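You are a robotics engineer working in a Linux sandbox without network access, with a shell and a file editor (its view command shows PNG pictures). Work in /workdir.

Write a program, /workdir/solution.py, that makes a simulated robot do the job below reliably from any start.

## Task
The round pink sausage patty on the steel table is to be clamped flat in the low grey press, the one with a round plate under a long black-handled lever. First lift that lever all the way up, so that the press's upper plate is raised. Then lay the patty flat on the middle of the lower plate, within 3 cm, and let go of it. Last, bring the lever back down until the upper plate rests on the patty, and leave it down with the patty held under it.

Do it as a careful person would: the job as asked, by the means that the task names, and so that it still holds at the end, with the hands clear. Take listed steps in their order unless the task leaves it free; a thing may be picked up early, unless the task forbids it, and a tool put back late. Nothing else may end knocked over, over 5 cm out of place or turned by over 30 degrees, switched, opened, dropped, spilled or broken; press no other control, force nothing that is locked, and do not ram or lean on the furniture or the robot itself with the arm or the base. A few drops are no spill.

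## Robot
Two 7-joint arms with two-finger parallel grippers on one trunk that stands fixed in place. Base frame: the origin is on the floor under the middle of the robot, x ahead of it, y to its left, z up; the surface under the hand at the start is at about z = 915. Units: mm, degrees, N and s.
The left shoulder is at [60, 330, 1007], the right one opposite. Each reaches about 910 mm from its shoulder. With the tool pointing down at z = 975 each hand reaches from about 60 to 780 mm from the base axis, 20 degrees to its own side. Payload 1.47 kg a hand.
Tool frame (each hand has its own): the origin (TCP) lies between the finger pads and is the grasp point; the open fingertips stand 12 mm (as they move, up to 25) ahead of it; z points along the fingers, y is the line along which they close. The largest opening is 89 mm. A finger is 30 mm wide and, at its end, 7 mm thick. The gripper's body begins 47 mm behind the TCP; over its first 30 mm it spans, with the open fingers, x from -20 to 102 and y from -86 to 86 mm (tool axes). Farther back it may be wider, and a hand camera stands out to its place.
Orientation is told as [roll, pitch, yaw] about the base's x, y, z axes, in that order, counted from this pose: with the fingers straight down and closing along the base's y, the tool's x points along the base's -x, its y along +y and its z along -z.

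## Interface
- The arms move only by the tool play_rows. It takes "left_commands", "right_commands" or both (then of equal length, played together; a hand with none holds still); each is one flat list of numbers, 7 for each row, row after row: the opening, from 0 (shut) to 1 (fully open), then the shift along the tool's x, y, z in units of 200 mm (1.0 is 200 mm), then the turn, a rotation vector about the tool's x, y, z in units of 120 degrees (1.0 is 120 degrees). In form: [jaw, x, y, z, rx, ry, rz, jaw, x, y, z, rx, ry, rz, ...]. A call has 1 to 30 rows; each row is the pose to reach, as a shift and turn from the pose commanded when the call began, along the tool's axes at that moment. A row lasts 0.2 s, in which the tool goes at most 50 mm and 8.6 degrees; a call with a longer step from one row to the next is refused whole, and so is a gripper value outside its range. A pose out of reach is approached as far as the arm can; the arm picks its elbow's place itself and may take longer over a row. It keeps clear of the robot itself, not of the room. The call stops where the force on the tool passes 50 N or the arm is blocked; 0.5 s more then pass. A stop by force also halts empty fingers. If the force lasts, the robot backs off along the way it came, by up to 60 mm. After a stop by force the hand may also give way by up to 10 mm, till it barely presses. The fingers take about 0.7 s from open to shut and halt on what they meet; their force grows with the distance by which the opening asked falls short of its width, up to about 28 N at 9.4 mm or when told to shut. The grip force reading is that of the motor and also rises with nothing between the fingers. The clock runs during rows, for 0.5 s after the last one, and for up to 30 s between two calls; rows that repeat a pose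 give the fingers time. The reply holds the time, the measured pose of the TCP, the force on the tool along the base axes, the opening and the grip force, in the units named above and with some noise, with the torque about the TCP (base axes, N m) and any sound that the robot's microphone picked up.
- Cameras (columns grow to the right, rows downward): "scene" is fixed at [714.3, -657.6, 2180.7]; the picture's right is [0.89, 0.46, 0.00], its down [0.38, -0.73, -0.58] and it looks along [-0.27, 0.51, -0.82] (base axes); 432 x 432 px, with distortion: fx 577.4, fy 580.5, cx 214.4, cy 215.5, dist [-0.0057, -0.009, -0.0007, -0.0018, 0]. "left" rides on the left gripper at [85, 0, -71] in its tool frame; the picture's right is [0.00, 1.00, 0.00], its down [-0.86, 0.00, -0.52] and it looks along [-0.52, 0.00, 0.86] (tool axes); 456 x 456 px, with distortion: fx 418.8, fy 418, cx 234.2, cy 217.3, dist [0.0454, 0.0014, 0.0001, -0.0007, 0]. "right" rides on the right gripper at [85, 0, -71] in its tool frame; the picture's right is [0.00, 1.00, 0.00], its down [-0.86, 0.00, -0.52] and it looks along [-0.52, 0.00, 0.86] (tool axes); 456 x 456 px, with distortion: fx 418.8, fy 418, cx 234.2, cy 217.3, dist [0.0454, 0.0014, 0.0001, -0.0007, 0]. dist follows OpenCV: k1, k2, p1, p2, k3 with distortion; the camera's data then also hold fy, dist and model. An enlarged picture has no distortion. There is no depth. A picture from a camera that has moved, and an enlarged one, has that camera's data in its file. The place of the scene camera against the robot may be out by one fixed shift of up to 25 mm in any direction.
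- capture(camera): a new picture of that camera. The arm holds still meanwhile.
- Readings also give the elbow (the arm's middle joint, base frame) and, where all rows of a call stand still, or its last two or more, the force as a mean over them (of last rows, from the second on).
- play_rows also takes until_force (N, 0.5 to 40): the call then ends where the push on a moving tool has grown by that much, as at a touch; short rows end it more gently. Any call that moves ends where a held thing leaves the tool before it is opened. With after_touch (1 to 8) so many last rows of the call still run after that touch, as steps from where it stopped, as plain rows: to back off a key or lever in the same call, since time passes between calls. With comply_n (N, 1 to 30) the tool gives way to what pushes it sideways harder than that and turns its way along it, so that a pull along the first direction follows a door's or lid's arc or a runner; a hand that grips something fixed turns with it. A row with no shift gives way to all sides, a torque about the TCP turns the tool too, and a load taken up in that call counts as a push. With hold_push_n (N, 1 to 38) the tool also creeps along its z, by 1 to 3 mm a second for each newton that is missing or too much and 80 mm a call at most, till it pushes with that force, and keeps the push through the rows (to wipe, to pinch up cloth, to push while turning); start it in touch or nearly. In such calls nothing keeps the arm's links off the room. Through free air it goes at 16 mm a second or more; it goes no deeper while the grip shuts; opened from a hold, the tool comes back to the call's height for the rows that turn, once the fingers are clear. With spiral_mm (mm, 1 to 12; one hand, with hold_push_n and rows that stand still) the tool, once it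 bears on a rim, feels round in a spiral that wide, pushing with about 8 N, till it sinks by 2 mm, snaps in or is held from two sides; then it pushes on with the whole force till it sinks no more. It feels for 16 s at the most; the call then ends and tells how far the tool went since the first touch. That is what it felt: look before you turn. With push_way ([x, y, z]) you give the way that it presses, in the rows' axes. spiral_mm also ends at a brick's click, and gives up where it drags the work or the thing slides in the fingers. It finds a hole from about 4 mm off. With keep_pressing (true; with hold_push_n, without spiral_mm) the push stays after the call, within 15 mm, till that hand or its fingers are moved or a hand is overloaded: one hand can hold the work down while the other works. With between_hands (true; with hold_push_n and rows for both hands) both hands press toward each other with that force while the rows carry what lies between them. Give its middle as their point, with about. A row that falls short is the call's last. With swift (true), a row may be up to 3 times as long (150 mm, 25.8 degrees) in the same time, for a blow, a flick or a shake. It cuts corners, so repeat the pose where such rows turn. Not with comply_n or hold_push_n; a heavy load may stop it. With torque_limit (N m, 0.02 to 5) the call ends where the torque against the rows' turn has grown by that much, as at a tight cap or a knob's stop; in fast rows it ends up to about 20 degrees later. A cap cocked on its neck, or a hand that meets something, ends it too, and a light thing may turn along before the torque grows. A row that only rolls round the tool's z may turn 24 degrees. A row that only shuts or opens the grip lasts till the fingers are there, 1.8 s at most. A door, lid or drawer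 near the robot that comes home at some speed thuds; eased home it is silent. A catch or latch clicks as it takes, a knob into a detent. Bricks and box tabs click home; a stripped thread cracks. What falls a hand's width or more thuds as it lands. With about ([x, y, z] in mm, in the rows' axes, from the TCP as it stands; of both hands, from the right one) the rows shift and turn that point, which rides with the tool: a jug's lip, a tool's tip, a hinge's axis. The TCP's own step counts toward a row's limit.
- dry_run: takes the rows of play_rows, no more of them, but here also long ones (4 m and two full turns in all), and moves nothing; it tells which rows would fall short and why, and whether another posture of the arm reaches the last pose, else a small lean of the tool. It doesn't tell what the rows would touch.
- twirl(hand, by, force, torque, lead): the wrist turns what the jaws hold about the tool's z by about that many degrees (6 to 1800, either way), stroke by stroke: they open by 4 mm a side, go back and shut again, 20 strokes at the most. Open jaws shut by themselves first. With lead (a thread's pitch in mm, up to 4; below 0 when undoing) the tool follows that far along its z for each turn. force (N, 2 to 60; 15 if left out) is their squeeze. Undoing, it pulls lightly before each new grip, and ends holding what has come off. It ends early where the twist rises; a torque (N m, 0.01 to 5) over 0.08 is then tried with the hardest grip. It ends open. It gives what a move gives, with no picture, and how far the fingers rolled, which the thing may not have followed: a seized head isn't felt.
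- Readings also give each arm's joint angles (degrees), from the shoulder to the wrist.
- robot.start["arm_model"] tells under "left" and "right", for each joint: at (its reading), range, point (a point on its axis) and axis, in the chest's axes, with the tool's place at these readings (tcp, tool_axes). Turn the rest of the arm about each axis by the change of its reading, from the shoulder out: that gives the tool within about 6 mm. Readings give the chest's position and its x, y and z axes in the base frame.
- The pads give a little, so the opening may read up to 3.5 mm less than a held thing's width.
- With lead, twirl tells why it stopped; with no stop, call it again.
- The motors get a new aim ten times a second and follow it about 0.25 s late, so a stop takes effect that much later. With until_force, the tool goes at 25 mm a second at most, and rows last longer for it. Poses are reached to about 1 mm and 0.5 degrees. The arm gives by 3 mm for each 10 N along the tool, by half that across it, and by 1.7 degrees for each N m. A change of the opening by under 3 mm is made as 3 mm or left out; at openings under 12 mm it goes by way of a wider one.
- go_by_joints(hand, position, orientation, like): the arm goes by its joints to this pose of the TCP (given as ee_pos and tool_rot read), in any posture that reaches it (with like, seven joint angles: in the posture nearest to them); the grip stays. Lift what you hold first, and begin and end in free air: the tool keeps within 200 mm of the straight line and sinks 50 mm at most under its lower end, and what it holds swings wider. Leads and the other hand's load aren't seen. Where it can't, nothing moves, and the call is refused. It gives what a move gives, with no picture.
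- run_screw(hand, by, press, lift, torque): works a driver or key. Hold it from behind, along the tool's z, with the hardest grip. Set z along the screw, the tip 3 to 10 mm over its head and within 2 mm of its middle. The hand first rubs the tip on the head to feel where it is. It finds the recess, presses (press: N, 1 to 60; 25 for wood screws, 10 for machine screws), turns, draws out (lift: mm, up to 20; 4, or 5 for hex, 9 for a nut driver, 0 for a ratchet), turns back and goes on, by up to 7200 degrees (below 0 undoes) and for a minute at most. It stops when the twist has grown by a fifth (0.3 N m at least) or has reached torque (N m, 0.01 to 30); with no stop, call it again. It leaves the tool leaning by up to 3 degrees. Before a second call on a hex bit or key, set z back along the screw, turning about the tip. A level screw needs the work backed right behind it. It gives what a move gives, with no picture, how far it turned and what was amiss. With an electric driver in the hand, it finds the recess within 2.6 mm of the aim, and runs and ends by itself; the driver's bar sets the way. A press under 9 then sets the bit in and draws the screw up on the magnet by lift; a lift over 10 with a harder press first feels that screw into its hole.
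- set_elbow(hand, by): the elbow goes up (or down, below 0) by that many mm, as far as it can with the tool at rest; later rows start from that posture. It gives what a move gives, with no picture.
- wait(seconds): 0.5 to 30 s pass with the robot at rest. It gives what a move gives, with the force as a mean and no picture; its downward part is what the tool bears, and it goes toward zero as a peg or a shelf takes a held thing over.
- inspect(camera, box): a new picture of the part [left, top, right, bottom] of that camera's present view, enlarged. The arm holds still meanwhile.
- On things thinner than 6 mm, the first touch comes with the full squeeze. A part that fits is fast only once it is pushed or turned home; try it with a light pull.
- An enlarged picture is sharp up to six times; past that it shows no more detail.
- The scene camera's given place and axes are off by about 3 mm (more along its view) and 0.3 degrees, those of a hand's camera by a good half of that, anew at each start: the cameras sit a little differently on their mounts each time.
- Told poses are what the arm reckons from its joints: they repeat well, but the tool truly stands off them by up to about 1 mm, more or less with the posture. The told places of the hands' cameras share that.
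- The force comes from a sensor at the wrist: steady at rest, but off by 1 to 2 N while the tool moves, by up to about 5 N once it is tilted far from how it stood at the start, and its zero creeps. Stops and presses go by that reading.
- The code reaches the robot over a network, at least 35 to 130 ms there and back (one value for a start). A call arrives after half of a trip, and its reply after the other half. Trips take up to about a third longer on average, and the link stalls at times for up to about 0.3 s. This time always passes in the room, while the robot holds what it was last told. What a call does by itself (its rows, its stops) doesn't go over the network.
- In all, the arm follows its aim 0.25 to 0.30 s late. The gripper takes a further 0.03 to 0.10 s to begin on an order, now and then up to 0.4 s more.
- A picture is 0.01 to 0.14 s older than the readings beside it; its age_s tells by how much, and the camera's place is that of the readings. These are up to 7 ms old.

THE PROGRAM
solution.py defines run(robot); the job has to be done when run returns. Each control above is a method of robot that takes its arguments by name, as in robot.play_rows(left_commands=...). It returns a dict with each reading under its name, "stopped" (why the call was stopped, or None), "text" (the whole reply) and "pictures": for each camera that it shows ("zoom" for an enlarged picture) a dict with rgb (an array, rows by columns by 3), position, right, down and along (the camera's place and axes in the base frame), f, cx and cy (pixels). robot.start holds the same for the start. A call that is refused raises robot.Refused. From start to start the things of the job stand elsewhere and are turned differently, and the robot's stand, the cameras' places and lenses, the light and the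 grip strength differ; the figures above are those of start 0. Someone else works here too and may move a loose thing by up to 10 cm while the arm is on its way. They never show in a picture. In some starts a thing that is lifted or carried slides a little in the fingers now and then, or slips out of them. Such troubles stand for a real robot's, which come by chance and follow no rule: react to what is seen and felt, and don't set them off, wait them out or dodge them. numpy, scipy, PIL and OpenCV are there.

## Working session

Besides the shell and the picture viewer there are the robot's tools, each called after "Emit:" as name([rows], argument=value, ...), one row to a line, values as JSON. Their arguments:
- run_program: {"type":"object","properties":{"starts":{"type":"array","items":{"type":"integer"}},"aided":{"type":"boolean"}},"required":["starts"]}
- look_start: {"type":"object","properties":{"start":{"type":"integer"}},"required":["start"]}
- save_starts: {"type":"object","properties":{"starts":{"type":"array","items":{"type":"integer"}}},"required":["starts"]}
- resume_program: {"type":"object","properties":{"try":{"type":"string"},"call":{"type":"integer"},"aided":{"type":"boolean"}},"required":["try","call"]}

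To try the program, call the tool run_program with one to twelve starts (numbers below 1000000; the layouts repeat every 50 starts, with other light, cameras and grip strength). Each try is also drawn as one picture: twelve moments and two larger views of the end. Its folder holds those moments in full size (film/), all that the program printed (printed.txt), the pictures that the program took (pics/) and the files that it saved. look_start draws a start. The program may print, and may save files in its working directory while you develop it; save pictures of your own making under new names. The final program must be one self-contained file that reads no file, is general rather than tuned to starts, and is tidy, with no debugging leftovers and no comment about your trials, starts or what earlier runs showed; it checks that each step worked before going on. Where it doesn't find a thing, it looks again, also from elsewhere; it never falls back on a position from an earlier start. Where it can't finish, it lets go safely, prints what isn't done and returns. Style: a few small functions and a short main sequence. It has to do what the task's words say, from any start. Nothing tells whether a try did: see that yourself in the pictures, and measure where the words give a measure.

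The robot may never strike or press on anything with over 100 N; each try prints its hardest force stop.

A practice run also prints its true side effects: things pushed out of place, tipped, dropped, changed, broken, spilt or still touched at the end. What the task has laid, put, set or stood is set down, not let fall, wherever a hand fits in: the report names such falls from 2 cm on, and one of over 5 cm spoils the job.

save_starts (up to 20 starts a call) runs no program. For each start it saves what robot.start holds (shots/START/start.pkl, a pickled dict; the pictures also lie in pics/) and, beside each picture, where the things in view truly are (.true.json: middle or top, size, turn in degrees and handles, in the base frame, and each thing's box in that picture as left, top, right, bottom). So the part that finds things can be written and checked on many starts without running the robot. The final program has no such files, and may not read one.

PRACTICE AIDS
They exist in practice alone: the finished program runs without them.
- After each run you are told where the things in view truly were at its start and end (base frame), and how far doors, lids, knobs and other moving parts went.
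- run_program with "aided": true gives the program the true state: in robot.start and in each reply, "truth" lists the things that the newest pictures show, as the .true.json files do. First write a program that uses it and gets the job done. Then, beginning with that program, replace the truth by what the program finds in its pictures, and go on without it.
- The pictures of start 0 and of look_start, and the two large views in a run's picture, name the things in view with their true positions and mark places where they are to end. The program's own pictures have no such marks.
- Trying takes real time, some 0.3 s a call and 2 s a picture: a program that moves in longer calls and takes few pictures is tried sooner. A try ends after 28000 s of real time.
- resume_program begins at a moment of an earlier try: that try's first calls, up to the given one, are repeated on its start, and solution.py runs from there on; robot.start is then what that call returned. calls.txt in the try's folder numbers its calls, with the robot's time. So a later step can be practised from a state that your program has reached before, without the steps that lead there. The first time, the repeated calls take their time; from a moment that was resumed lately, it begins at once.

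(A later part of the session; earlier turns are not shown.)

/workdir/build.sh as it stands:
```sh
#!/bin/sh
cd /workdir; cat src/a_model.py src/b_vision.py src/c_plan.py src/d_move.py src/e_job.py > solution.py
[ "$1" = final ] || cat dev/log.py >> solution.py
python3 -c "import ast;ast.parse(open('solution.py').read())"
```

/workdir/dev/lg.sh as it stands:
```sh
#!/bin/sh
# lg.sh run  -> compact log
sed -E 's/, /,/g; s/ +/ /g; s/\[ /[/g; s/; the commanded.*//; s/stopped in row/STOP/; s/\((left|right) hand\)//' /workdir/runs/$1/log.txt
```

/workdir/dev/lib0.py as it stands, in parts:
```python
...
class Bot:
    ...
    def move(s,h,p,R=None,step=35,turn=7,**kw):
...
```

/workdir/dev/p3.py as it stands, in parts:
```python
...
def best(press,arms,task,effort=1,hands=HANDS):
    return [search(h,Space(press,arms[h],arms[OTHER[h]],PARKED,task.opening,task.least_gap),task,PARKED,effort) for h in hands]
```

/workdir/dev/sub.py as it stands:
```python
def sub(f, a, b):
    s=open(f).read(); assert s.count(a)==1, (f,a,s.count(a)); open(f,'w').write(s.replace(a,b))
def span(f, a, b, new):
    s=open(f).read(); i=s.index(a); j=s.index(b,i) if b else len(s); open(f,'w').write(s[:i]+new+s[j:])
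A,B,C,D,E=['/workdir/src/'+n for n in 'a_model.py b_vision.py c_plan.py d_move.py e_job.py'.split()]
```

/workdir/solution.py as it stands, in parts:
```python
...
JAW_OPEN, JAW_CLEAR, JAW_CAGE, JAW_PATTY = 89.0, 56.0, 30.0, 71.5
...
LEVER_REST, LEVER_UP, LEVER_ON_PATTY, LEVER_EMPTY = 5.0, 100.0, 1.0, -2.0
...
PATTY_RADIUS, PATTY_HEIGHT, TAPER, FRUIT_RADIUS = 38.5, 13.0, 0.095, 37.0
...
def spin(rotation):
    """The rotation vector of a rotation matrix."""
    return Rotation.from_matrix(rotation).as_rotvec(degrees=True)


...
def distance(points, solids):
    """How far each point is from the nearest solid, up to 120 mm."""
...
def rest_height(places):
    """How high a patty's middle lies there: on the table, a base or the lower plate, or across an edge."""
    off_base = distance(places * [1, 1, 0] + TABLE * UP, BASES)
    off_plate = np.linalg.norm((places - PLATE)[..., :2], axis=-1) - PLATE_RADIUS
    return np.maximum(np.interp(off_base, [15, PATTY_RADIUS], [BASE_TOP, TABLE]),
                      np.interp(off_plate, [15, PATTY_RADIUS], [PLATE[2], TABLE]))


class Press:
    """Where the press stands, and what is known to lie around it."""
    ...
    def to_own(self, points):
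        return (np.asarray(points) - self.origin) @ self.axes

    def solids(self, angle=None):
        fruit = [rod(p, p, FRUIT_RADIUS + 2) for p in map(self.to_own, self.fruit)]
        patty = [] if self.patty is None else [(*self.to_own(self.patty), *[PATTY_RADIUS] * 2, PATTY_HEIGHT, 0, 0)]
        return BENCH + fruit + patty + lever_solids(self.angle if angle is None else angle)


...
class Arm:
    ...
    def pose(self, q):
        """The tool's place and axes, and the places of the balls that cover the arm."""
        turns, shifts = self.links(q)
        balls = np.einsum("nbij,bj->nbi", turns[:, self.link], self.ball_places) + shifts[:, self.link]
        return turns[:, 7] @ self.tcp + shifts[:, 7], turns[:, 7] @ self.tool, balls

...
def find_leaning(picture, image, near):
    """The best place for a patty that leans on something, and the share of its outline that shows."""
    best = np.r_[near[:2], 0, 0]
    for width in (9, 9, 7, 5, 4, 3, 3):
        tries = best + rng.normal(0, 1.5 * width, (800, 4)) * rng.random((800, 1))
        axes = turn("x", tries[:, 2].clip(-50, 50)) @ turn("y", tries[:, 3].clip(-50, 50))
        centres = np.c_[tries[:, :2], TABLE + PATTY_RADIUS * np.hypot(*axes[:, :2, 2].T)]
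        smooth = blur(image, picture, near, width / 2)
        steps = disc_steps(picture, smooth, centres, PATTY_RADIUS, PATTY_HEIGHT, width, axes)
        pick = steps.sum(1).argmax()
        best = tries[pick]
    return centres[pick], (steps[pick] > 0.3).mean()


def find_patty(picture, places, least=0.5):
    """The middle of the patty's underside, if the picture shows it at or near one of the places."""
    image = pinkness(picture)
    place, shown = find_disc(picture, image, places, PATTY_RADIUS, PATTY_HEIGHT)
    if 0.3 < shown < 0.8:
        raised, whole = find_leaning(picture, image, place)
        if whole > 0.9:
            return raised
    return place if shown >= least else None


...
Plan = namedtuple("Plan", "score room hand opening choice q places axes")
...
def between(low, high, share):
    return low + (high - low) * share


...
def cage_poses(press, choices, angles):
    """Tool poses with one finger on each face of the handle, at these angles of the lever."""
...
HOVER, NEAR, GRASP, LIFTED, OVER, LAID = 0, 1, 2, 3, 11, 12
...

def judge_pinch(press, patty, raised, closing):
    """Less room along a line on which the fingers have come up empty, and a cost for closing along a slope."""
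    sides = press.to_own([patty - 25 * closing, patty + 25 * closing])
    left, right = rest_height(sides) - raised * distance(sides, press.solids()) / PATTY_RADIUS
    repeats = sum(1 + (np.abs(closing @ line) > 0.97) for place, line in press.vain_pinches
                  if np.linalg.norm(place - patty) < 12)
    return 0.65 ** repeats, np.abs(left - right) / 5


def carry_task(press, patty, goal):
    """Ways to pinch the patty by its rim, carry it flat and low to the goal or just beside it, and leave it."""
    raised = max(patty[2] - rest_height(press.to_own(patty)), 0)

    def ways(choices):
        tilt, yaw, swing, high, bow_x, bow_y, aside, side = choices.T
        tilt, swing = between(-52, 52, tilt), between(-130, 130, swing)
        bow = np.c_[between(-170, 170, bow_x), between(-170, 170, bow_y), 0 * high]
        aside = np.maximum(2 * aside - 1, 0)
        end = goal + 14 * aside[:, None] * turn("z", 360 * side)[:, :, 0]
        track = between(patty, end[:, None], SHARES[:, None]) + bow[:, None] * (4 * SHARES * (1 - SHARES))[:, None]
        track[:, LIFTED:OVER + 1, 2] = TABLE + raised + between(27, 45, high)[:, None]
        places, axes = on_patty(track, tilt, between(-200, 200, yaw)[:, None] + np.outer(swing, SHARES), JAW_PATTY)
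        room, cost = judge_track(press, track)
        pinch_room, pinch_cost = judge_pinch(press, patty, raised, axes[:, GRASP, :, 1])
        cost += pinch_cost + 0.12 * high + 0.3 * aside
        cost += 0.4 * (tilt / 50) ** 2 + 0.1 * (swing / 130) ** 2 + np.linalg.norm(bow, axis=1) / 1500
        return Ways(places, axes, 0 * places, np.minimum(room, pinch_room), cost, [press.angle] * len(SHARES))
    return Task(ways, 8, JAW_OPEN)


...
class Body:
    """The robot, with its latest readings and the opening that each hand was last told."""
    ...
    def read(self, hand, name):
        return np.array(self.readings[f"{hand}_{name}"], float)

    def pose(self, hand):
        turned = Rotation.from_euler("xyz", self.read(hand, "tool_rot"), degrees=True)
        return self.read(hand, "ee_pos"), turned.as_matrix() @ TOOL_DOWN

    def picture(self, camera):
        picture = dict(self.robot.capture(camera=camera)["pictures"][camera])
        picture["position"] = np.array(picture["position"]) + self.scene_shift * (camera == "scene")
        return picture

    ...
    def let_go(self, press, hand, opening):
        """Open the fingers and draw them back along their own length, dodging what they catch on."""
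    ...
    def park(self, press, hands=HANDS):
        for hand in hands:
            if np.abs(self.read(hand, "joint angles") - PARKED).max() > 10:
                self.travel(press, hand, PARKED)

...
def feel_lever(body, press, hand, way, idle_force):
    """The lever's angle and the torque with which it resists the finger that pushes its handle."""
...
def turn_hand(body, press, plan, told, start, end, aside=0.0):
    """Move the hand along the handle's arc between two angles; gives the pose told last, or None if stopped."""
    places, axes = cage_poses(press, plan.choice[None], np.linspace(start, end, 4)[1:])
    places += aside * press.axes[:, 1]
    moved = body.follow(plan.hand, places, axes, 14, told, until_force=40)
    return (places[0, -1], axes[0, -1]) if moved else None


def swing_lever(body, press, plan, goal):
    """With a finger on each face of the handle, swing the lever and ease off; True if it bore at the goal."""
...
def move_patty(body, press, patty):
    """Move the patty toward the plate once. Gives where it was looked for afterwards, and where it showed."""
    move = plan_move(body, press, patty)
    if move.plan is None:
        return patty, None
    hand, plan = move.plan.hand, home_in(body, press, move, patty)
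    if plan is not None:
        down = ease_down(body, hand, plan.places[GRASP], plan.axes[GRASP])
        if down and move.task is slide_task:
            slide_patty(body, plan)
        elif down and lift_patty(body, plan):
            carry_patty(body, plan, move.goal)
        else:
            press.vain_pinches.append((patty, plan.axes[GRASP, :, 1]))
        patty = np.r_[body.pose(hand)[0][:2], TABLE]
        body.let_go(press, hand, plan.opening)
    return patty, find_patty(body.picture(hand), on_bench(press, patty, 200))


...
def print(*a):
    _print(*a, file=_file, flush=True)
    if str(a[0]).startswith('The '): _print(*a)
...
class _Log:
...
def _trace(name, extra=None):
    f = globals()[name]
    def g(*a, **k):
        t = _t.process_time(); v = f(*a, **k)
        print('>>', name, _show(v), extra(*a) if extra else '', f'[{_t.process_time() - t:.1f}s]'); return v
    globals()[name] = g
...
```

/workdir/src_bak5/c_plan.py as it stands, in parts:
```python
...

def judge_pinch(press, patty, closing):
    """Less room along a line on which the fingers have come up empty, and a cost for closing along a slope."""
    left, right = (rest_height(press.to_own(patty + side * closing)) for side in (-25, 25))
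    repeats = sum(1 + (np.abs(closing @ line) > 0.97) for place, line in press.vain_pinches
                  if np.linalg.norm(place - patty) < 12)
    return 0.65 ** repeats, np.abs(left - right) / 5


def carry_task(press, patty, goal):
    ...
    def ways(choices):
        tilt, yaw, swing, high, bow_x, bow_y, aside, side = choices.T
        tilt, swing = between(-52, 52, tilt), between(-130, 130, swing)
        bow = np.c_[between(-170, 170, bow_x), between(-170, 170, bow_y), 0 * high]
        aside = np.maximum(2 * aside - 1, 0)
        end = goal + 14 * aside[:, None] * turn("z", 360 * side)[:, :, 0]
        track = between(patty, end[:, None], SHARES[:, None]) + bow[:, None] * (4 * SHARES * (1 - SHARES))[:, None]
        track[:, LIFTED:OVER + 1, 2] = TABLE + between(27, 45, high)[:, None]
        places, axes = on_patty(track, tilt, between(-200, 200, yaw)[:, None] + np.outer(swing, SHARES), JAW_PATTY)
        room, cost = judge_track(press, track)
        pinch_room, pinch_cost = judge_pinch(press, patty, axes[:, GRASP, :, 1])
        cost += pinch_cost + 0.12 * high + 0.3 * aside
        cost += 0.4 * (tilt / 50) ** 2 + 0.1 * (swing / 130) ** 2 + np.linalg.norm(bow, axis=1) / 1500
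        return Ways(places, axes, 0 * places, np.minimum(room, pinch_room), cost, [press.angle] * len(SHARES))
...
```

View /workdir/runs/021_start123/film.png

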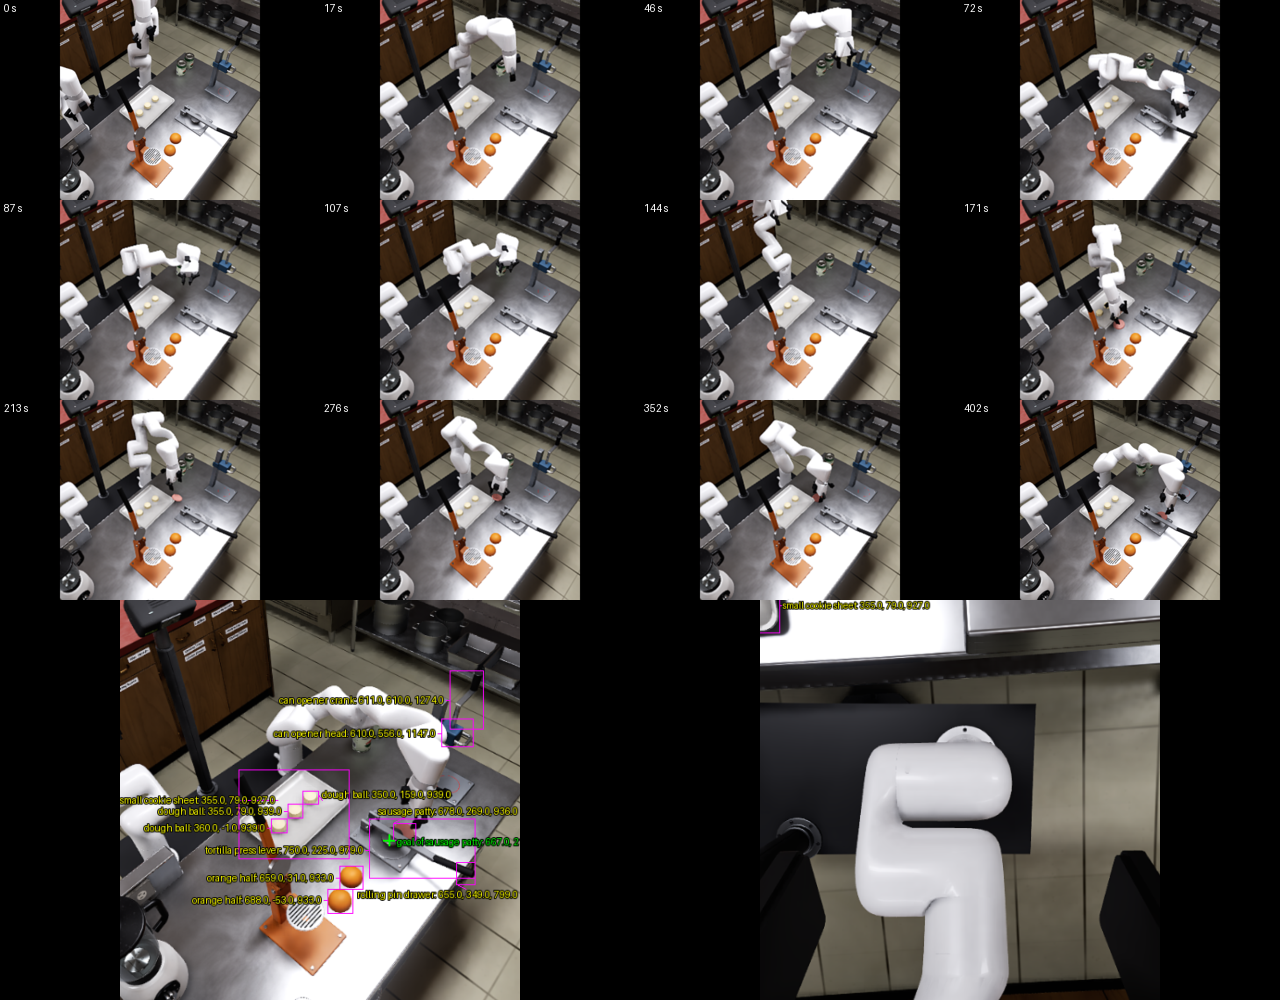

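```bash
cd /workdir; dev/lg.sh 021_start123 | grep -vE "^(left|right)_|>> search|go_b|feel_lever|note_fruit" | cut -c1-190 | head -90; dev/lg.sh 020_start123 | grep -vE "^(left|right)_|note_fruit" | sed -n '/^#16 /,/^#36 /p' | cut -c1-190
```

```text
#1 capture {'camera': 'left'}
 disc [460.5 274.3 915. ] 0.75
>> find_patty [455.9 271.5 926.2] [0.2s]
>> plan_move (carry_task,[667.7 220.8 930. ],Plan left score 0.67 room 0.99 choice [42. 26. 40. 32. 51. 84. 86. 24.] q [-60. -27. 51. 121. 29. 81. 67.]) [4.6s]
#11 capture {'camera': 'left'}
 disc [451.6 271.9 915. ] 0.53
>> find_patty [452.2 275.2 931.6] [0.2s]
#12 play n5 235.6 l [452.5,283.1,988.3] [0.1,-8.4,-94.2] F [-0.1,-0.1,0.1] op 89.0 0.0 q [-60 -27 54 128 31 74 66] 
#13 capture {'camera': 'left'}
 disc [452.1 271.4 915. ] 0.5
>> find_patty [451.8 278.2 933.4] [0.2s]
>> home_in Plan left score 0.67 room 0.99 choice [42. 26. 40. 32. 51. 84. 86. 24.] q [-60. -27. 51. 121. 29. 81. 67.] [1.6s]
#14 play n18 240.3 l [451.8,277.2,954.0] [0.1,-8.4,-94.2] F [-0.2,-0.3,-0.2] op 89.0 0.1 q [-60 -26 57 132 32 68 66] 
>> ease_down True [0.0s]
#15 play n3 242.2 l [452.0,277.2,952.8] [0.1,-8.3,-94.1] F [0.1,-0.2,-0.1] op 73.3 4.4 q [-60 -26 57 132 32 68 66] STOP 3 : the held thing left the tool
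#16 play n5 243.9 l [452.2,277.8,987.0] [0.2,-8.3,-94.1] F [0.0,-0.2,-0.2] op 71.0 0.0 q [-59 -27 53 128 31 74 67] 
>> lift_patty False [0.0s]
#17 play n3 245.4 l [452.2,277.5,987.0] [0.1,-8.3,-94.1] F [-0.1,-0.3,-0.3] op 89.0 0.0 q [-59 -27 53 128 31 74 67] 
#18 play n6 249.5 l [453.1,290.6,1070.7] [0.2,-8.3,-94.1] F [0.2,-0.1,-0.3] op 89.0 0.0 q [-60 -27 48 116 28 87 68] 
#19 capture {'camera': 'left'}
 disc [449.4 260.3 915. ] 0.56
>> find_patty [450.2 275.1 927.8] [0.2s]
>> plan_move (carry_task,[667.7 220.8 930. ],Plan left score 0.40 room 0.64 choice [42. 30. 33. 3. 62. 69. 3. 9.] q [-42. -24. 36. 125. 23. 76. 86.]) [10.1s]
#23 capture {'camera': 'left'}
 disc [451.3 275.4 915. ] 0.53
>> find_patty [447.9 281.8 936.1] [0.2s]
#24 play n5 266.7 l [446.4,289.5,992.5] [0.2,-8.3,-79.3] F [-0.3,-0.2,-0.4] op 89.0 0.2 q [-40 -23 36 131 23 68 86] 
#25 capture {'camera': 'left'}
 disc [451.5 274.9 915. ] 0.5
>> find_patty [449. 284.2 935.9] [0.2s]
>> home_in Plan left score 0.40 room 0.64 choice [42. 30. 33. 3. 62. 69. 3. 9.] q [-42. -24. 36. 125. 23. 76. 86.] [0.6s]
#26 play n18 271.5 l [447.4,283.4,957.8] [-0.2,-8.5,-79.2] F [0.1,-0.2,-0.2] op 89.0 0.1 q [-39 -20 38 135 24 63 87] 
>> ease_down True [0.0s]
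#27 play n3 273.0 l [447.4,283.4,957.8] [-0.2,-8.5,-79.7] F [0.1,-0.2,-0.1] op 70.7 0.1 q [-39 -20 38 135 24 63 86] 
#28 play n3 274.3 l [447.5,283.4,958.2] [-0.2,-8.5,-79.7] F [0.4,-0.3,0.0] op 67.8 0.5 q [-39 -20 38 135 24 63 86] 
>> lift_patty False [0.0s]
#29 play n3 275.8 l [447.4,283.4,958.2] [-0.2,-8.5,-79.7] F [0.0,-0.3,-0.2] op 89.0 0.0 q [-39 -20 38 135 24 63 86] 
#30 play n6 279.9 l [445.3,295.8,1042.4] [-0.1,-8.5,-79.7] F [-0.1,-0.6,-0.5] op 89.0 0.1 q [-39 -24 33 124 22 77 86] 
#31 capture {'camera': 'left'}
 disc [452.8 258.6 915. ] 0.53
>> find_patty [447.5 278.1 930.5] [0.2s]
>> plan_move (slide_task,[447.5 348.1 915. ],Plan left score 1.00 room 1.00 choice [48. 29.] q [-39. -23. 37. 121. 16. 78. 87.]) [80.6s]
#32 play n3 312.2 l [445.3,295.6,1042.3] [-0.2,-8.5,-79.7] F [-0.2,-0.5,-0.5] op 30.1 0.2 q [-39 -24 33 124 22 77 86] 
#36 capture {'camera': 'left'}
 disc [453.1 262.9 915. ] 0.53
>> find_patty [450.1 279.8 933.9] [0.2s]
#37 play n5 319.4 l [449.5,281.9,1003.7] [0.4,-2.6,-86.2] F [-0.1,-0.1,0.2] op 30.1 0.1 q [-38 -22 38 128 17 70 86] 
#38 capture {'camera': 'left'}
 disc [448.8 275.5 915. ] 0.56
>> find_patty [449. 281. 930.4] [0.2s]
>> home_in Plan left score 1.00 room 1.00 choice [48. 29.] q [-39. -23. 37. 121. 16. 78. 87.] [1.5s]
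#39 play n18 324.1 l [450.2,281.0,969.6] [0.2,-2.4,-85.9] F [0.2,-0.2,0.3] op 30.1 0.0 q [-37 -20 39 132 16 64 87] 
>> ease_down True [0.0s]
#40 play n16 328.0 l [447.0,348.8,949.2] [-0.2,-2.8,-85.3] F [0.0,-0.2,-0.1] op 30.1 0.1 q [-40 -17 34 135 14 61 80] 
#41 play n6 332.1 l [447.1,352.5,1035.1] [-0.1,-2.8,-85.4] F [-0.1,-0.2,-0.3] op 30.1 0.0 q [-40 -21 30 123 13 76 79] 
#42 capture {'camera': 'left'}
 disc [448.2 283.4 915. ] 0.97
>> find_patty [448.2 283.4 915. ] [0.1s]
>> plan_move (carry_task,[667.7 220.8 930. ],Plan left score 0.74 room 0.84 choice [42. 21. 46. 39. 60. 70. 9. 44.] q [-65. -26. 55. 120. 28. 82. 47.]) [4.1s]
#43 play n3 338.1 l [446.8,352.8,1034.8] [-0.4,-2.5,-85.4] F [0.0,-0.1,0.0] op 88.3 0.1 q [-40 -20 30 123 13 76 80] 
#48 capture {'camera': 'left'}
 disc [448.1 286.2 915. ] 1.0
>> find_patty [448.1 286.2 915. ] [0.1s]
#49 play n5 347.8 l [450.4,292.3,971.7] [0.0,-8.6,-113.9] F [0.0,-0.1,0.2] op 88.3 0.1 q [-63 -24 57 128 28 74 47] 
#50 capture {'camera': 'left'}
 disc [448.2 285.7 915. ] 1.0
>> find_patty [448.2 285.7 915. ] [0.1s]
>> home_in Plan left score 0.74 room 0.84 choice [42. 21. 46. 39. 60. 70. 9. 44.] q [-65. -26. 55. 120. 28. 82. 47.] [1.4s]
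#51 play n18 352.4 l [448.8,288.0,937.2] [0.1,-8.1,-114.0] F [0.1,-0.3,0.0] op 88.3 0.0 q [-64 -23 60 132 30 67 46] 
>> ease_down True [0.0s]
#52 play n3 353.9 l [449.5,287.8,937.8] [-0.1,-7.9,-113.9] F [-0.1,-0.5,3.2] op 73.6 8.7 q [-64 -23 61 132 29 68 47] 
#53 play n5 355.7 l [449.3,288.4,970.9] [-0.2,-8.4,-113.9] F [-0.2,0.1,-1.0] op 73.6 8.2 q [-63 -25 57 128 29 74 47] 
>> lift_patty True [0.0s]
#54 play n18 361.0 l [678.2,266.6,971.8] [-0.6,-6.2,-119.5] F [-2.1,3.6,0.2] op 71.7 0.9 q [-27 44 52 67 -28 85 80] STOP 18 : the arm was blocked (hand on something outside)
>> carry_patty None [0.0s]
#55 play n3 363.4 l [678.0,270.7,968.5] [-1.3,-5.9,-119.1] F [-0.7,2.4,-1.2] op 88.3 0.1 q [-27 44 52 67 -28 86 80] 
#56 play n6 367.5 l [683.0,272.4,1056.3] [-0.3,-6.3,-119.7] F [0.1,-0.4,-0.1] op 89.0 0.0 q [-17 46 49 44 -28 101 76] 
#57 capture {'camera': 'left'}
 disc [679.6 271.8 930. ] 0.97
>> find_patty [679.6 271.8 930. ] [0.1s]
>> plan_move (carry_task,[667.7 220.8 930. ],Plan left score 0.83 room 0.88 choice [44. 24. 39. 12. 48. 53. 36. 78.] q [-31. 50. 70. 57. -40. 96. 100.]) [4.2s]
#61 capture {'camera': 'left'}
 disc [679.5 271. 930. ] 0.92
>> find_patty [679.5 271. 930. ] [0.1s]
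#62 play n5 382.3 l [680.6,276.4,984.9] [-0.2,-6.9,-102.3] F [0.3,-0.3,-0.1] op 89.0 0.0 q [-34 48 64 68 -35 86 100] 
#63 capture {'camera': 'left'}
 disc [679.6 270.5 930. ] 0.86
>> find_patty [679.6 270.5 930. ] [0.1s]
>> home_in Plan left score 0.83 room 0.88 choice [44. 24. 39. 12. 48. 53. 36. 78.] q [-31. 50. 70. 57. -40. 96. 100.] [1.3s]
#64 play n17 386.7 l [679.6,273.3,951.5] [0.0,-6.5,-102.3] F [0.4,-0.1,0.0] op 89.0 0.1 q [-36 48 64 74 -36 81 101] 
#16 go_b dq0 26.8 l [80.9,330.3,1354.6] [0.1,20.2,179.9] F [0.2,-0.1,0.1] op 89.0 0.0 q [0 -55 0 80 0 135 0] 
#17 capture {'camera': 'scene'}
>> fit_press Press [605.1 223.9 4.8] fruit [] [0.2s]
 disc [501.5 -184.6 915. ] 0.56
>> find_patty [501.5 -184.6 915. ] [0.0s]
>> search Plan left score 0.31 room 0.56 choice [47. 41. 40. 84. 46. 99. 90.] q [-46. 44. 56. 92. 83. 23. -73.] [0.7s]
>> search Plan right score -0.95 room -0.95 choice [61. 45. 2. 10. 15. 51. 33.] q [24. 118. 150. 49. -67. 0. -9.] [0.1s]
>> search Plan left score 0.36 room 0.63 choice [6. 48. 44. 84. 44. 98. 87.] q [44. 66. -80. 97. 147. 86. -45.] [3.4s]
>> search Plan right score -0.94 room -0.94 choice [59. 19. 0. 8. 39. 41. 33.] q [53. 64. -3. 40. -26. 135. -48.] [0.2s]
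>> search Plan left score 0.35 room 0.64 choice [24. 1. 23. 83. 64. 97. 82.] q [-49. 45. 59. 94. 81. 24. -72.] [4.8s]
>> search Plan right score -0.94 room -0.94 choice [59. 59. 1. 0. 35. 51. 15.] q [40. 63. -10. 60. 175. 48. 88.] [0.3s]
#18 play n3 39.3 l [80.7,329.7,1355.1] [0.1,19.9,179.8] F [-0.1,0.1,-0.3] op 56.0 0.2 q [0 -55 0 80 0 135 0] 
#19 go_b dq1 41.8 l [176.5,291.7,1336.1] [28.6,14.6,159.5] F [0.0,-0.2,0.1] op 56.0 0.0 q [9 -45 -16 91 26 128 -10] 
#20 go_by_joints REFUSED it found no way there; nothing moved {'hand': 'left','position': array([262.9, 262.6,1348. ]),'orientation': array([63.7, 22.3,157.4]),'like': array([17. ,-33.9,-32.
#21 go_b dq1 44.4 l [388.6,315.0,1366.2] [23.5,20.8,163.8] F [-0.2,-0.2,-0.1] op 56.0 0.1 q [12 -14 -24 68 27 116 -18] 
#22 go_b dq1 46.6 l [590.6,311.2,1322.0] [5.9,24.3,158.8] F [-0.2,-0.2,0.2] op 56.0 0.0 q [15 15 -32 45 28 103 -27] 
#23 go_b dq5 48.0 l [620.2,302.8,1270.6] [10.9,22.7,163.8] F [0.0,-0.3,0.0] op 56.0 0.1 q [33 20 -60 55 41 99 -29] 
#24 go_b dq4 50.4 l [622.7,292.5,1290.5] [11.5,29.7,168.2] F [0.3,-0.3,0.1] op 56.0 0.1 q [55 26 -92 63 56 96 -32] 
#25 go_b dq5 52.0 l [698.6,210.5,1198.6] [34.0,33.5,175.5] F [0.2,0.1,-0.3] op 56.0 0.0 q [51 38 -86 74 84 91 -37] 
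#26 go_b dq4 53.6 l [764.1,208.4,1109.3] [58.0,35.2,-164.1] F [0.2,-0.1,-0.1] op 56.0 0.1 q [47 50 -81 85 114 87 -42] 
#27 go_b dq4 56.0 l [803.4,292.5,1018.8] [77.3,32.9,-137.0] F [0.2,-0.1,0.2] op 56.0 0.0 q [42 62 -76 96 143 84 -48] 
#28 play n6 60.3 l [871.2,237.9,1001.5] [77.3,32.9,-136.6] F [0.1,0.1,0.3] op 56.0 0.1 q [37 69 -71 76 147 71 -43] 
#29 play n3 62.0 l [870.9,237.4,1002.2] [77.4,32.9,-136.6] F [-1.2,-1.1,1.6] op 23.7 27.7 q [37 69 -71 76 147 71 -43] 
#30 play n3 63.5 l [871.6,237.8,1001.7] [77.4,33.0,-136.6] F [0.1,0.0,0.2] op 30.4 0.1 q [36 69 -71 76 147 71 -43] 
#31 play n6 66.0 l [866.0,243.9,1013.4] [78.0,37.2,-138.7] F [12.0,5.5,-24.2] op 34.9 12.3 q [36 69 -73 77 148 75 -47] 
>> feel_lever (5.705482835061448,7689.228388072534) [0.0s]
#32 play n6 68.5 l [850.2,247.2,1065.5] [82.6,44.0,-138.9] F [11.9,8.4,-23.9] op 34.9 13.1 q [37 65 -76 81 149 81 -53] 
>> feel_lever (16.205319579997102,7951.373014664183) [0.0s]
#33 play n6 70.9 l [829.8,247.0,1109.7] [87.2,50.9,-138.7] F [18.3,9.9,-19.8] op 35.2 13.9 q [39 62 -78 84 149 86 -58] 
>> feel_lever (25.863979727107466,7904.30201924621) [0.0s]
#34 play n6 73.5 l [802.8,246.0,1149.5] [91.5,58.3,-138.0] F [22.7,11.5,-13.9] op 35.2 14.3 q [42 58 -81 88 148 92 -65] 
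>> feel_lever (35.413854274463134,7600.341982034615) [0.0s]
#35 play n6 76.0 l [769.0,244.7,1184.8] [96.4,65.6,-136.4] F [26.8,12.7,-9.1] op 35.5 14.5 q [46 55 -86 94 147 98 -71] 
>> feel_lever (45.04821239166457,7944.880151636864) [0.0s]
#36 play n6 78.5 l [730.8,242.8,1212.9] [102.6,73.2,-132.6] F [26.7,14.1,-5.1] op 35.5 14.8 q [50 53 -92 100 146 103 -77] 
```

```bash
cd /workdir/dev && python3 - <<'E'
from sub import *
sub(C,'''def judge_pinch(press, patty, raised, closing):''','''def judge_pinch(press, patty, closing):''')
sub(C,'''    left, right = rest_height(sides) - raised * distance(sides, press.solids()) / PATTY_RADIUS
''','''    lean = max(0, 1 - distance(press.to_own(patty), press.solids()) / PATTY_RADIUS)
    left, right = rest_height(sides) - lean * distance(sides, press.solids())
''')
sub(C,'''    raised = max(patty[2] - rest_height(press.to_own(patty)), 0)

''','')
sub(C,'TABLE + raised + between(27, 45, high)[:, None]','TABLE + between(27, 45, high)[:, None]')
sub(C,'judge_pinch(press, patty, raised, axes[:, GRASP, :, 1])','judge_pinch(press, patty, axes[:, GRASP, :, 1])')
sub(B,'''    """The best place for a patty that leans on something, and the share of its outline that shows."""''','''    """The place under the middle of a patty that leans on something, and the share of its outline that shows."""''')
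sub(B,'''    return centres[pick], (steps[pick] > 0.3).mean()''','''    return np.r_[best[:2], near[2]], (steps[pick] > 0.3).mean()''')
sub(B,'''        raised, whole = find_leaning(picture, image, place)
        if whole > 0.9:
            return raised
''','''        under, whole = find_leaning(picture, image, place)
        if whole > 0.9:
            return under
''')
sub(E,'if down and move.task is slide_task:','if move.task is slide_task:')
E
cat > e8.py <<'E'

def run(robot):
    robot=_Log(robot)
    body=Body(robot); body.jaw['left']=30
    press=Press(587.8,216,3.4)
    choice=np.array([6,48,44,84,44,98,87])/100
    plan=Plan(0,0,'left',56,choice,None,None,None)
    p,a=cage_poses(press,choice[None],np.array([5.]))
    print('nominal',p[0,0],body.pose('left')[0],spin(a[0,0].T@body.pose('left')[1]))
    f0=body.read('left','force'); told=None; aim=5
    for k in range(8):
        told=turn_hand(body,press,plan,told,aim,aim+3); aim+=3
        feel_lever(body,press,'left',1,f0)
        pl,ax=body.pose('left')
        print('   aim',aim,'off',press.to_own(pl+6*ax[:,2])[1].round(1),'F tool',((body.read('left','force')-f0)@ax).round(1), 'give tool', ((pl-told[0])@ax).round(1) if told else None, 'rot', spin(told[1].T@ax) if told else None)
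    body.picture('left')
E
cd .. && ./build.sh && cat dev/e8.py >> solution.py
```

```text
(no output)
```

Emit:
resume_program(try="020_start123", call=29)

```text
start 123: the program ran to its end; ended at 75 s after 9 calls; force stops 0; side effects: dough press lever is still touched; picture: runs/022_start123/film.png
truly, at the start (base frame, mm): tortilla press lever middle [750.0, 225.0, 978.0], turned to 95.0 degrees (shut 0.0, open 102.0); sausage patty middle [507.0, -190.0, 921.0], turned 40.0 degrees; tortilla press plate top [667.0, 219.0, 930.0], turned 94.0 degrees; citrus press lever middle [584.0, -207.0, 1294.0], turned to -0.0 degrees (shut 0.0, open 110.0); blender plug middle [298.0, -506.0, 990.0], turned 94.0 degrees; blender jug middle [496.0, -548.0, 1168.0], turned 94.0 degrees; blender lid middle [497.0, -573.0, 1277.0], turned 94.0 degrees; blender cord middle [354.0, -532.0, 928.0]; blender middle [497.0, -573.0, 990.0], turned 94.0 degrees; blender speed dial middle [590.0, -567.0, 1000.0], turned to 0.0 degrees (shut 0.0, open 120.0); dough ball middle [360.0, -1.0, 939.0], turned 94.0 degrees; dough ball middle [350.0, 159.0, 939.0], turned 94.0 degrees
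truly, at the end (base frame, mm): tortilla press lever middle [738.0, 224.0, 1026.0], turned to 77.7 degrees (shut 0.0, open 102.0); sausage patty middle [507.0, -190.0, 921.0], turned 40.0 degrees; orange half middle [659.0, 31.0, 933.0], turned 94.0 degrees; rolling pin drawer middle [655.0, 349.0, 799.0], slid to 0.0 (shut 0.0, open 338.0); orange half middle [688.0, -53.0, 933.0], turned 94.0 degrees; can opener head middle [610.0, 556.0, 1147.0], slid to 0.0 (shut 0.0, open 85.0)
truly, parts that move: tortilla press lever turns from 0 (shut) to 102 (open) degrees: 95 at the start, 77.7 to 95.1 on the way, 77.7 at the end; citrus press lever turns from 0 (shut) to 110 (open) degrees: -0 at the start, -0 to -0 on the way, -0 at the end; blender speed dial turns from 0 (shut) to 120 (open) degrees: 0 at the start, 0 to 0 on the way, 0 at the end; can opener head slides from 0 (shut) to 85 (open) mm: 0 at the start, 0 to 0 on the way, 0 at the end; can opener crank turns from 0 (shut) to 360 (open) degrees: 0 at the start, 0 to 0 on the way, 0 at the end; rolling pin drawer slides from 0 (shut) to 338 (open) mm: 0 at the start, 0 to 0 on the way, 0 at the end
```

```bash
cd /workdir; dev/lg.sh 022_start123 | cut -c1-190; ls runs/022_start123/pics
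```

```text
nominal [871.7 236.9 1001.9] [871.5 237.9 1001.1] [0.3 0.2 0.2]
#1 play n3 62.5 l [870.2,238.1,1006.6] [77.9,33.8,-137.6] F [4.5,-0.2,-11.2] op 32.0 5.2 q [36 69 -71 76 147 73 -44] 
>> feel_lever (5.096029667430067,3414.523252237981) [0.0s]
 aim 8 off 1.2 F tool [-3.7 -10.2 5.1] give tool [-4.4 -9.1 1.7] rot [0.8 -0.3 -0.8]
#2 play n3 64.3 l [868.3,241.7,1010.6] [78.1,35.0,-138.2] F [8.5,2.8,-22.8] op 33.3 10.8 q [36 69 -72 76 148 75 -44] 
>> feel_lever (5.441515376873678,7014.73103829978) [0.0s]
 aim 11 off 4.9 F tool [-6.4 -22.2 8. ] give tool [-8. -20. 1.9] rot [2. -0.6 -1.5]
#3 play n3 65.6 l [865.9,245.0,1014.3] [78.0,37.0,-139.1] F [11.4,5.2,-23.9] op 33.6 11.9 q [36 69 -73 77 148 76 -46] 
>> feel_lever (5.895498382999297,7534.07849588297) [0.0s]
 aim 14 off 8.3 F tool [-4.9 -25. 8.6] give tool [-12.5 -30.6 2.5] rot [3.2 -1.1 -1.4]
#4 play n3 67.4 l [862.2,249.8,1017.1] [78.1,39.5,-139.5] F [2.7,1.7,-2.6] op 30.1 1.3 q [36 68 -73 78 148 77 -49] STOP 3 : the arm was blocked (hand on something outside)
>> feel_lever (6.467428691505369,890.6666048211116) [0.0s]
 aim 17 off 13.3 F tool [0.7 -3.8 0.9] give tool None rot None
#5 play n6 70.5 l [853.6,249.9,1048.8] [81.0,42.0,-139.3] F [6.0,12.9,-26.0] op 34.9 14.8 q [37 66 -74 80 148 80 -51] 
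>> feel_lever (12.581493935630762,7937.086514073086) [0.0s]
 aim 20 off 13.7 F tool [-7.8 -28.6 -1.8] give tool [-9.8 -27.1 -5.2] rot [3.2 -0.6 -0.7]
#6 play n3 71.8 l [848.2,250.2,1066.6] [82.8,44.1,-139.2] F [10.1,12.6,-25.1] op 34.9 14.2 q [37 64 -75 81 148 81 -53] 
>> feel_lever (16.26050733273974,8082.870552943521) [0.0s]
 aim 23 off 14.3 F tool [-6.1 -29.2 0.4] give tool [-7.2 -24.4 -6.3] rot [2.9 -0.3 -0.7]
#7 play n3 73.1 l [842.3,249.8,1081.4] [84.4,46.6,-139.3] F [13.9,13.0,-23.8] op 34.9 15.3 q [37 63 -75 82 148 83 -56] 
>> feel_lever (19.50543894377385,8175.539779955337) [0.0s]
 aim 26 off 14.2 F tool [-4.3 -30.1 1.8] give tool [-6.8 -23.3 -6.4] rot [2.7 -0.2 -0.4]
#8 play n3 74.4 l [835.2,249.7,1096.8] [86.1,48.6,-139.0] F [17.3,13.2,-21.7] op 34.9 14.4 q [38 62 -77 83 149 85 -57] 
>> feel_lever (22.886245737815944,8129.123024941309) [0.0s]
 aim 29 off 14.4 F tool [-2. -30.4 3.1] give tool [-5.5 -21.8 -7.1] rot [2.6 0.1 -0.7]
#9 capture {'camera': 'left'}
049_left.json
049_left.png
```

```bash
cd /workdir/dev && cat > e9.py <<'E'

_trace('drift')
def run(robot):
    robot=_Log(robot)
    body=Body(robot); body.jaw['left']=30
    if body.pose('left')[0][1]>150:
        press=Press(587.8,216,3.4); choice=np.array([6,48,44,84,44,98,87])/100
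    else:
        press=Press(610.4,67.2,357.4); choice=np.array([6,43,0,86,24,100,75])/100
    plan=Plan(0,0,'left',56,choice,None,None,None)
    p,a=cage_poses(press,choice[None],np.array([5.]))
    print('nominal',p[0,0],body.pose('left')[0],spin(a[0,0].T@body.pose('left')[1]))
    print('bears',swing_lever(body,press,plan,LEVER_UP))
    body.let_go(press,'left',JAW_CLEAR)
    body.park(press)
E
cd .. && ./build.sh && cat dev/e9.py >> solution.py
```

```text
(no output)
```

Emit:
resume_program(try="020_start123", call=29)

```text
start 123: the program ran to its end; ended at 126 s after 33 calls; force stops 1, the hardest at 50 N; side effects: none; picture: runs/023_start123/film.png
truly, at the start (base frame, mm): tortilla press lever middle [750.0, 225.0, 978.0], turned to 95.0 degrees (shut 0.0, open 102.0); sausage patty middle [507.0, -190.0, 921.0], turned 40.0 degrees; tortilla press plate top [667.0, 219.0, 930.0], turned 94.0 degrees; citrus press lever middle [584.0, -207.0, 1294.0], turned to -0.0 degrees (shut 0.0, open 110.0); blender plug middle [298.0, -506.0, 990.0], turned 94.0 degrees; blender jug middle [496.0, -548.0, 1168.0], turned 94.0 degrees; blender lid middle [497.0, -573.0, 1277.0], turned 94.0 degrees; blender cord middle [354.0, -532.0, 928.0]; blender middle [497.0, -573.0, 990.0], turned 94.0 degrees; blender speed dial middle [590.0, -567.0, 1000.0], turned to 0.0 degrees (shut 0.0, open 120.0); dough ball middle [360.0, -1.0, 939.0], turned 94.0 degrees; dough ball middle [350.0, 159.0, 939.0], turned 94.0 degrees
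truly, at the end (base frame, mm): tortilla press lever middle [557.0, 212.0, 1124.0], turned to -0.0 degrees (shut 0.0, open 102.0); sausage patty middle [507.0, -190.0, 921.0], turned 40.0 degrees; tortilla press plate top [667.0, 219.0, 930.0], turned 94.0 degrees
truly, parts that move: tortilla press lever turns from 0 (shut) to 102 (open) degrees: 95 at the start, -0 to 95.1 on the way, -0 at the end; citrus press lever turns from 0 (shut) to 110 (open) degrees: -0 at the start, -0 to -0 on the way, -0 at the end; blender speed dial turns from 0 (shut) to 120 (open) degrees: 0 at the start, 0 to 0 on the way, 0 at the end; rolling pin drawer slides from 0 (shut) to 338 (open) mm: 0 at the start, 0 to 0 on the way, 0 at the end; can opener head slides from 0 (shut) to 85 (open) mm: 0 at the start, 0 to 0 on the way, 0 at the end; can opener crank turns from 0 (shut) to 360 (open) degrees: 0 at the start, 0 to 0 on the way, 0 at the end
```

Emit:
resume_program(try="020_start107", call=29)

```text
start 107: the program ran to its end; ended at 131 s after 27 calls; force stops 0; side effects: none; picture: runs/024_start107/film.png
truly, at the start (base frame, mm): tortilla press lever middle [770.0, 58.0, 978.0], turned to 95.0 degrees (shut 0.0, open 102.0); sausage patty middle [507.0, -333.0, 921.0], turned 130.0 degrees; tortilla press plate top [686.0, 62.0, 930.0], turned 88.0 degrees; citrus press lever middle [558.0, -353.0, 1294.0], turned to -0.0 degrees (shut 0.0, open 110.0); can of tomato soup middle [352.0, 381.0, 971.0], turned 85.0 degrees; can opener head middle [667.0, 403.0, 1147.0], slid to 0.0 (shut 0.0, open 85.0); can opener crank middle [673.0, 457.0, 1274.0], turned to 0.0 degrees (shut 0.0, open 360.0); dough ball middle [358.0,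 -124.0, 939.0], turned 88.0 degrees; dough ball middle [365.0, 36.0, 939.0], turned 88.0 degrees; blender plug middle [241.0, -620.0, 990.0], turned 88.0 degrees; blender jug middle [434.0, -683.0, 1168.0], turned 88.0 degrees; blender lid middle [432.0, -708.0, 1277.0], turned 88.0 degrees; dough ball middle [361.0, -44.0, 939.0], turned 88.0 degrees; small cookie sheet middle [361.0, -44.0, 927.0], turned 88.0 degrees; blender cord middle [294.0, -651.0, 928.0]
truly, at the end (base frame, mm): tortilla press lever middle [576.0, 67.0, 1124.0], turned to -0.0 degrees (shut 0.0, open 102.0); sausage patty middle [507.0, -333.0, 921.0], turned 130.0 degrees; tortilla press plate top [686.0, 62.0, 930.0], turned 88.0 degrees
truly, parts that move: tortilla press lever turns from 0 (shut) to 102 (open) degrees: 95 at the start, -0 to 95.1 on the way, -0 at the end; citrus press lever turns from 0 (shut) to 110 (open) degrees: -0 at the start, -0 to -0 on the way, -0 at the end; can opener head slides from 0 (shut) to 85 (open) mm: 0 at the start, 0 to 0 on the way, 0 at the end; can opener crank turns from 0 (shut) to 360 (open) degrees: 0 at the start, 0 to 0 on the way, 0 at the end
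```

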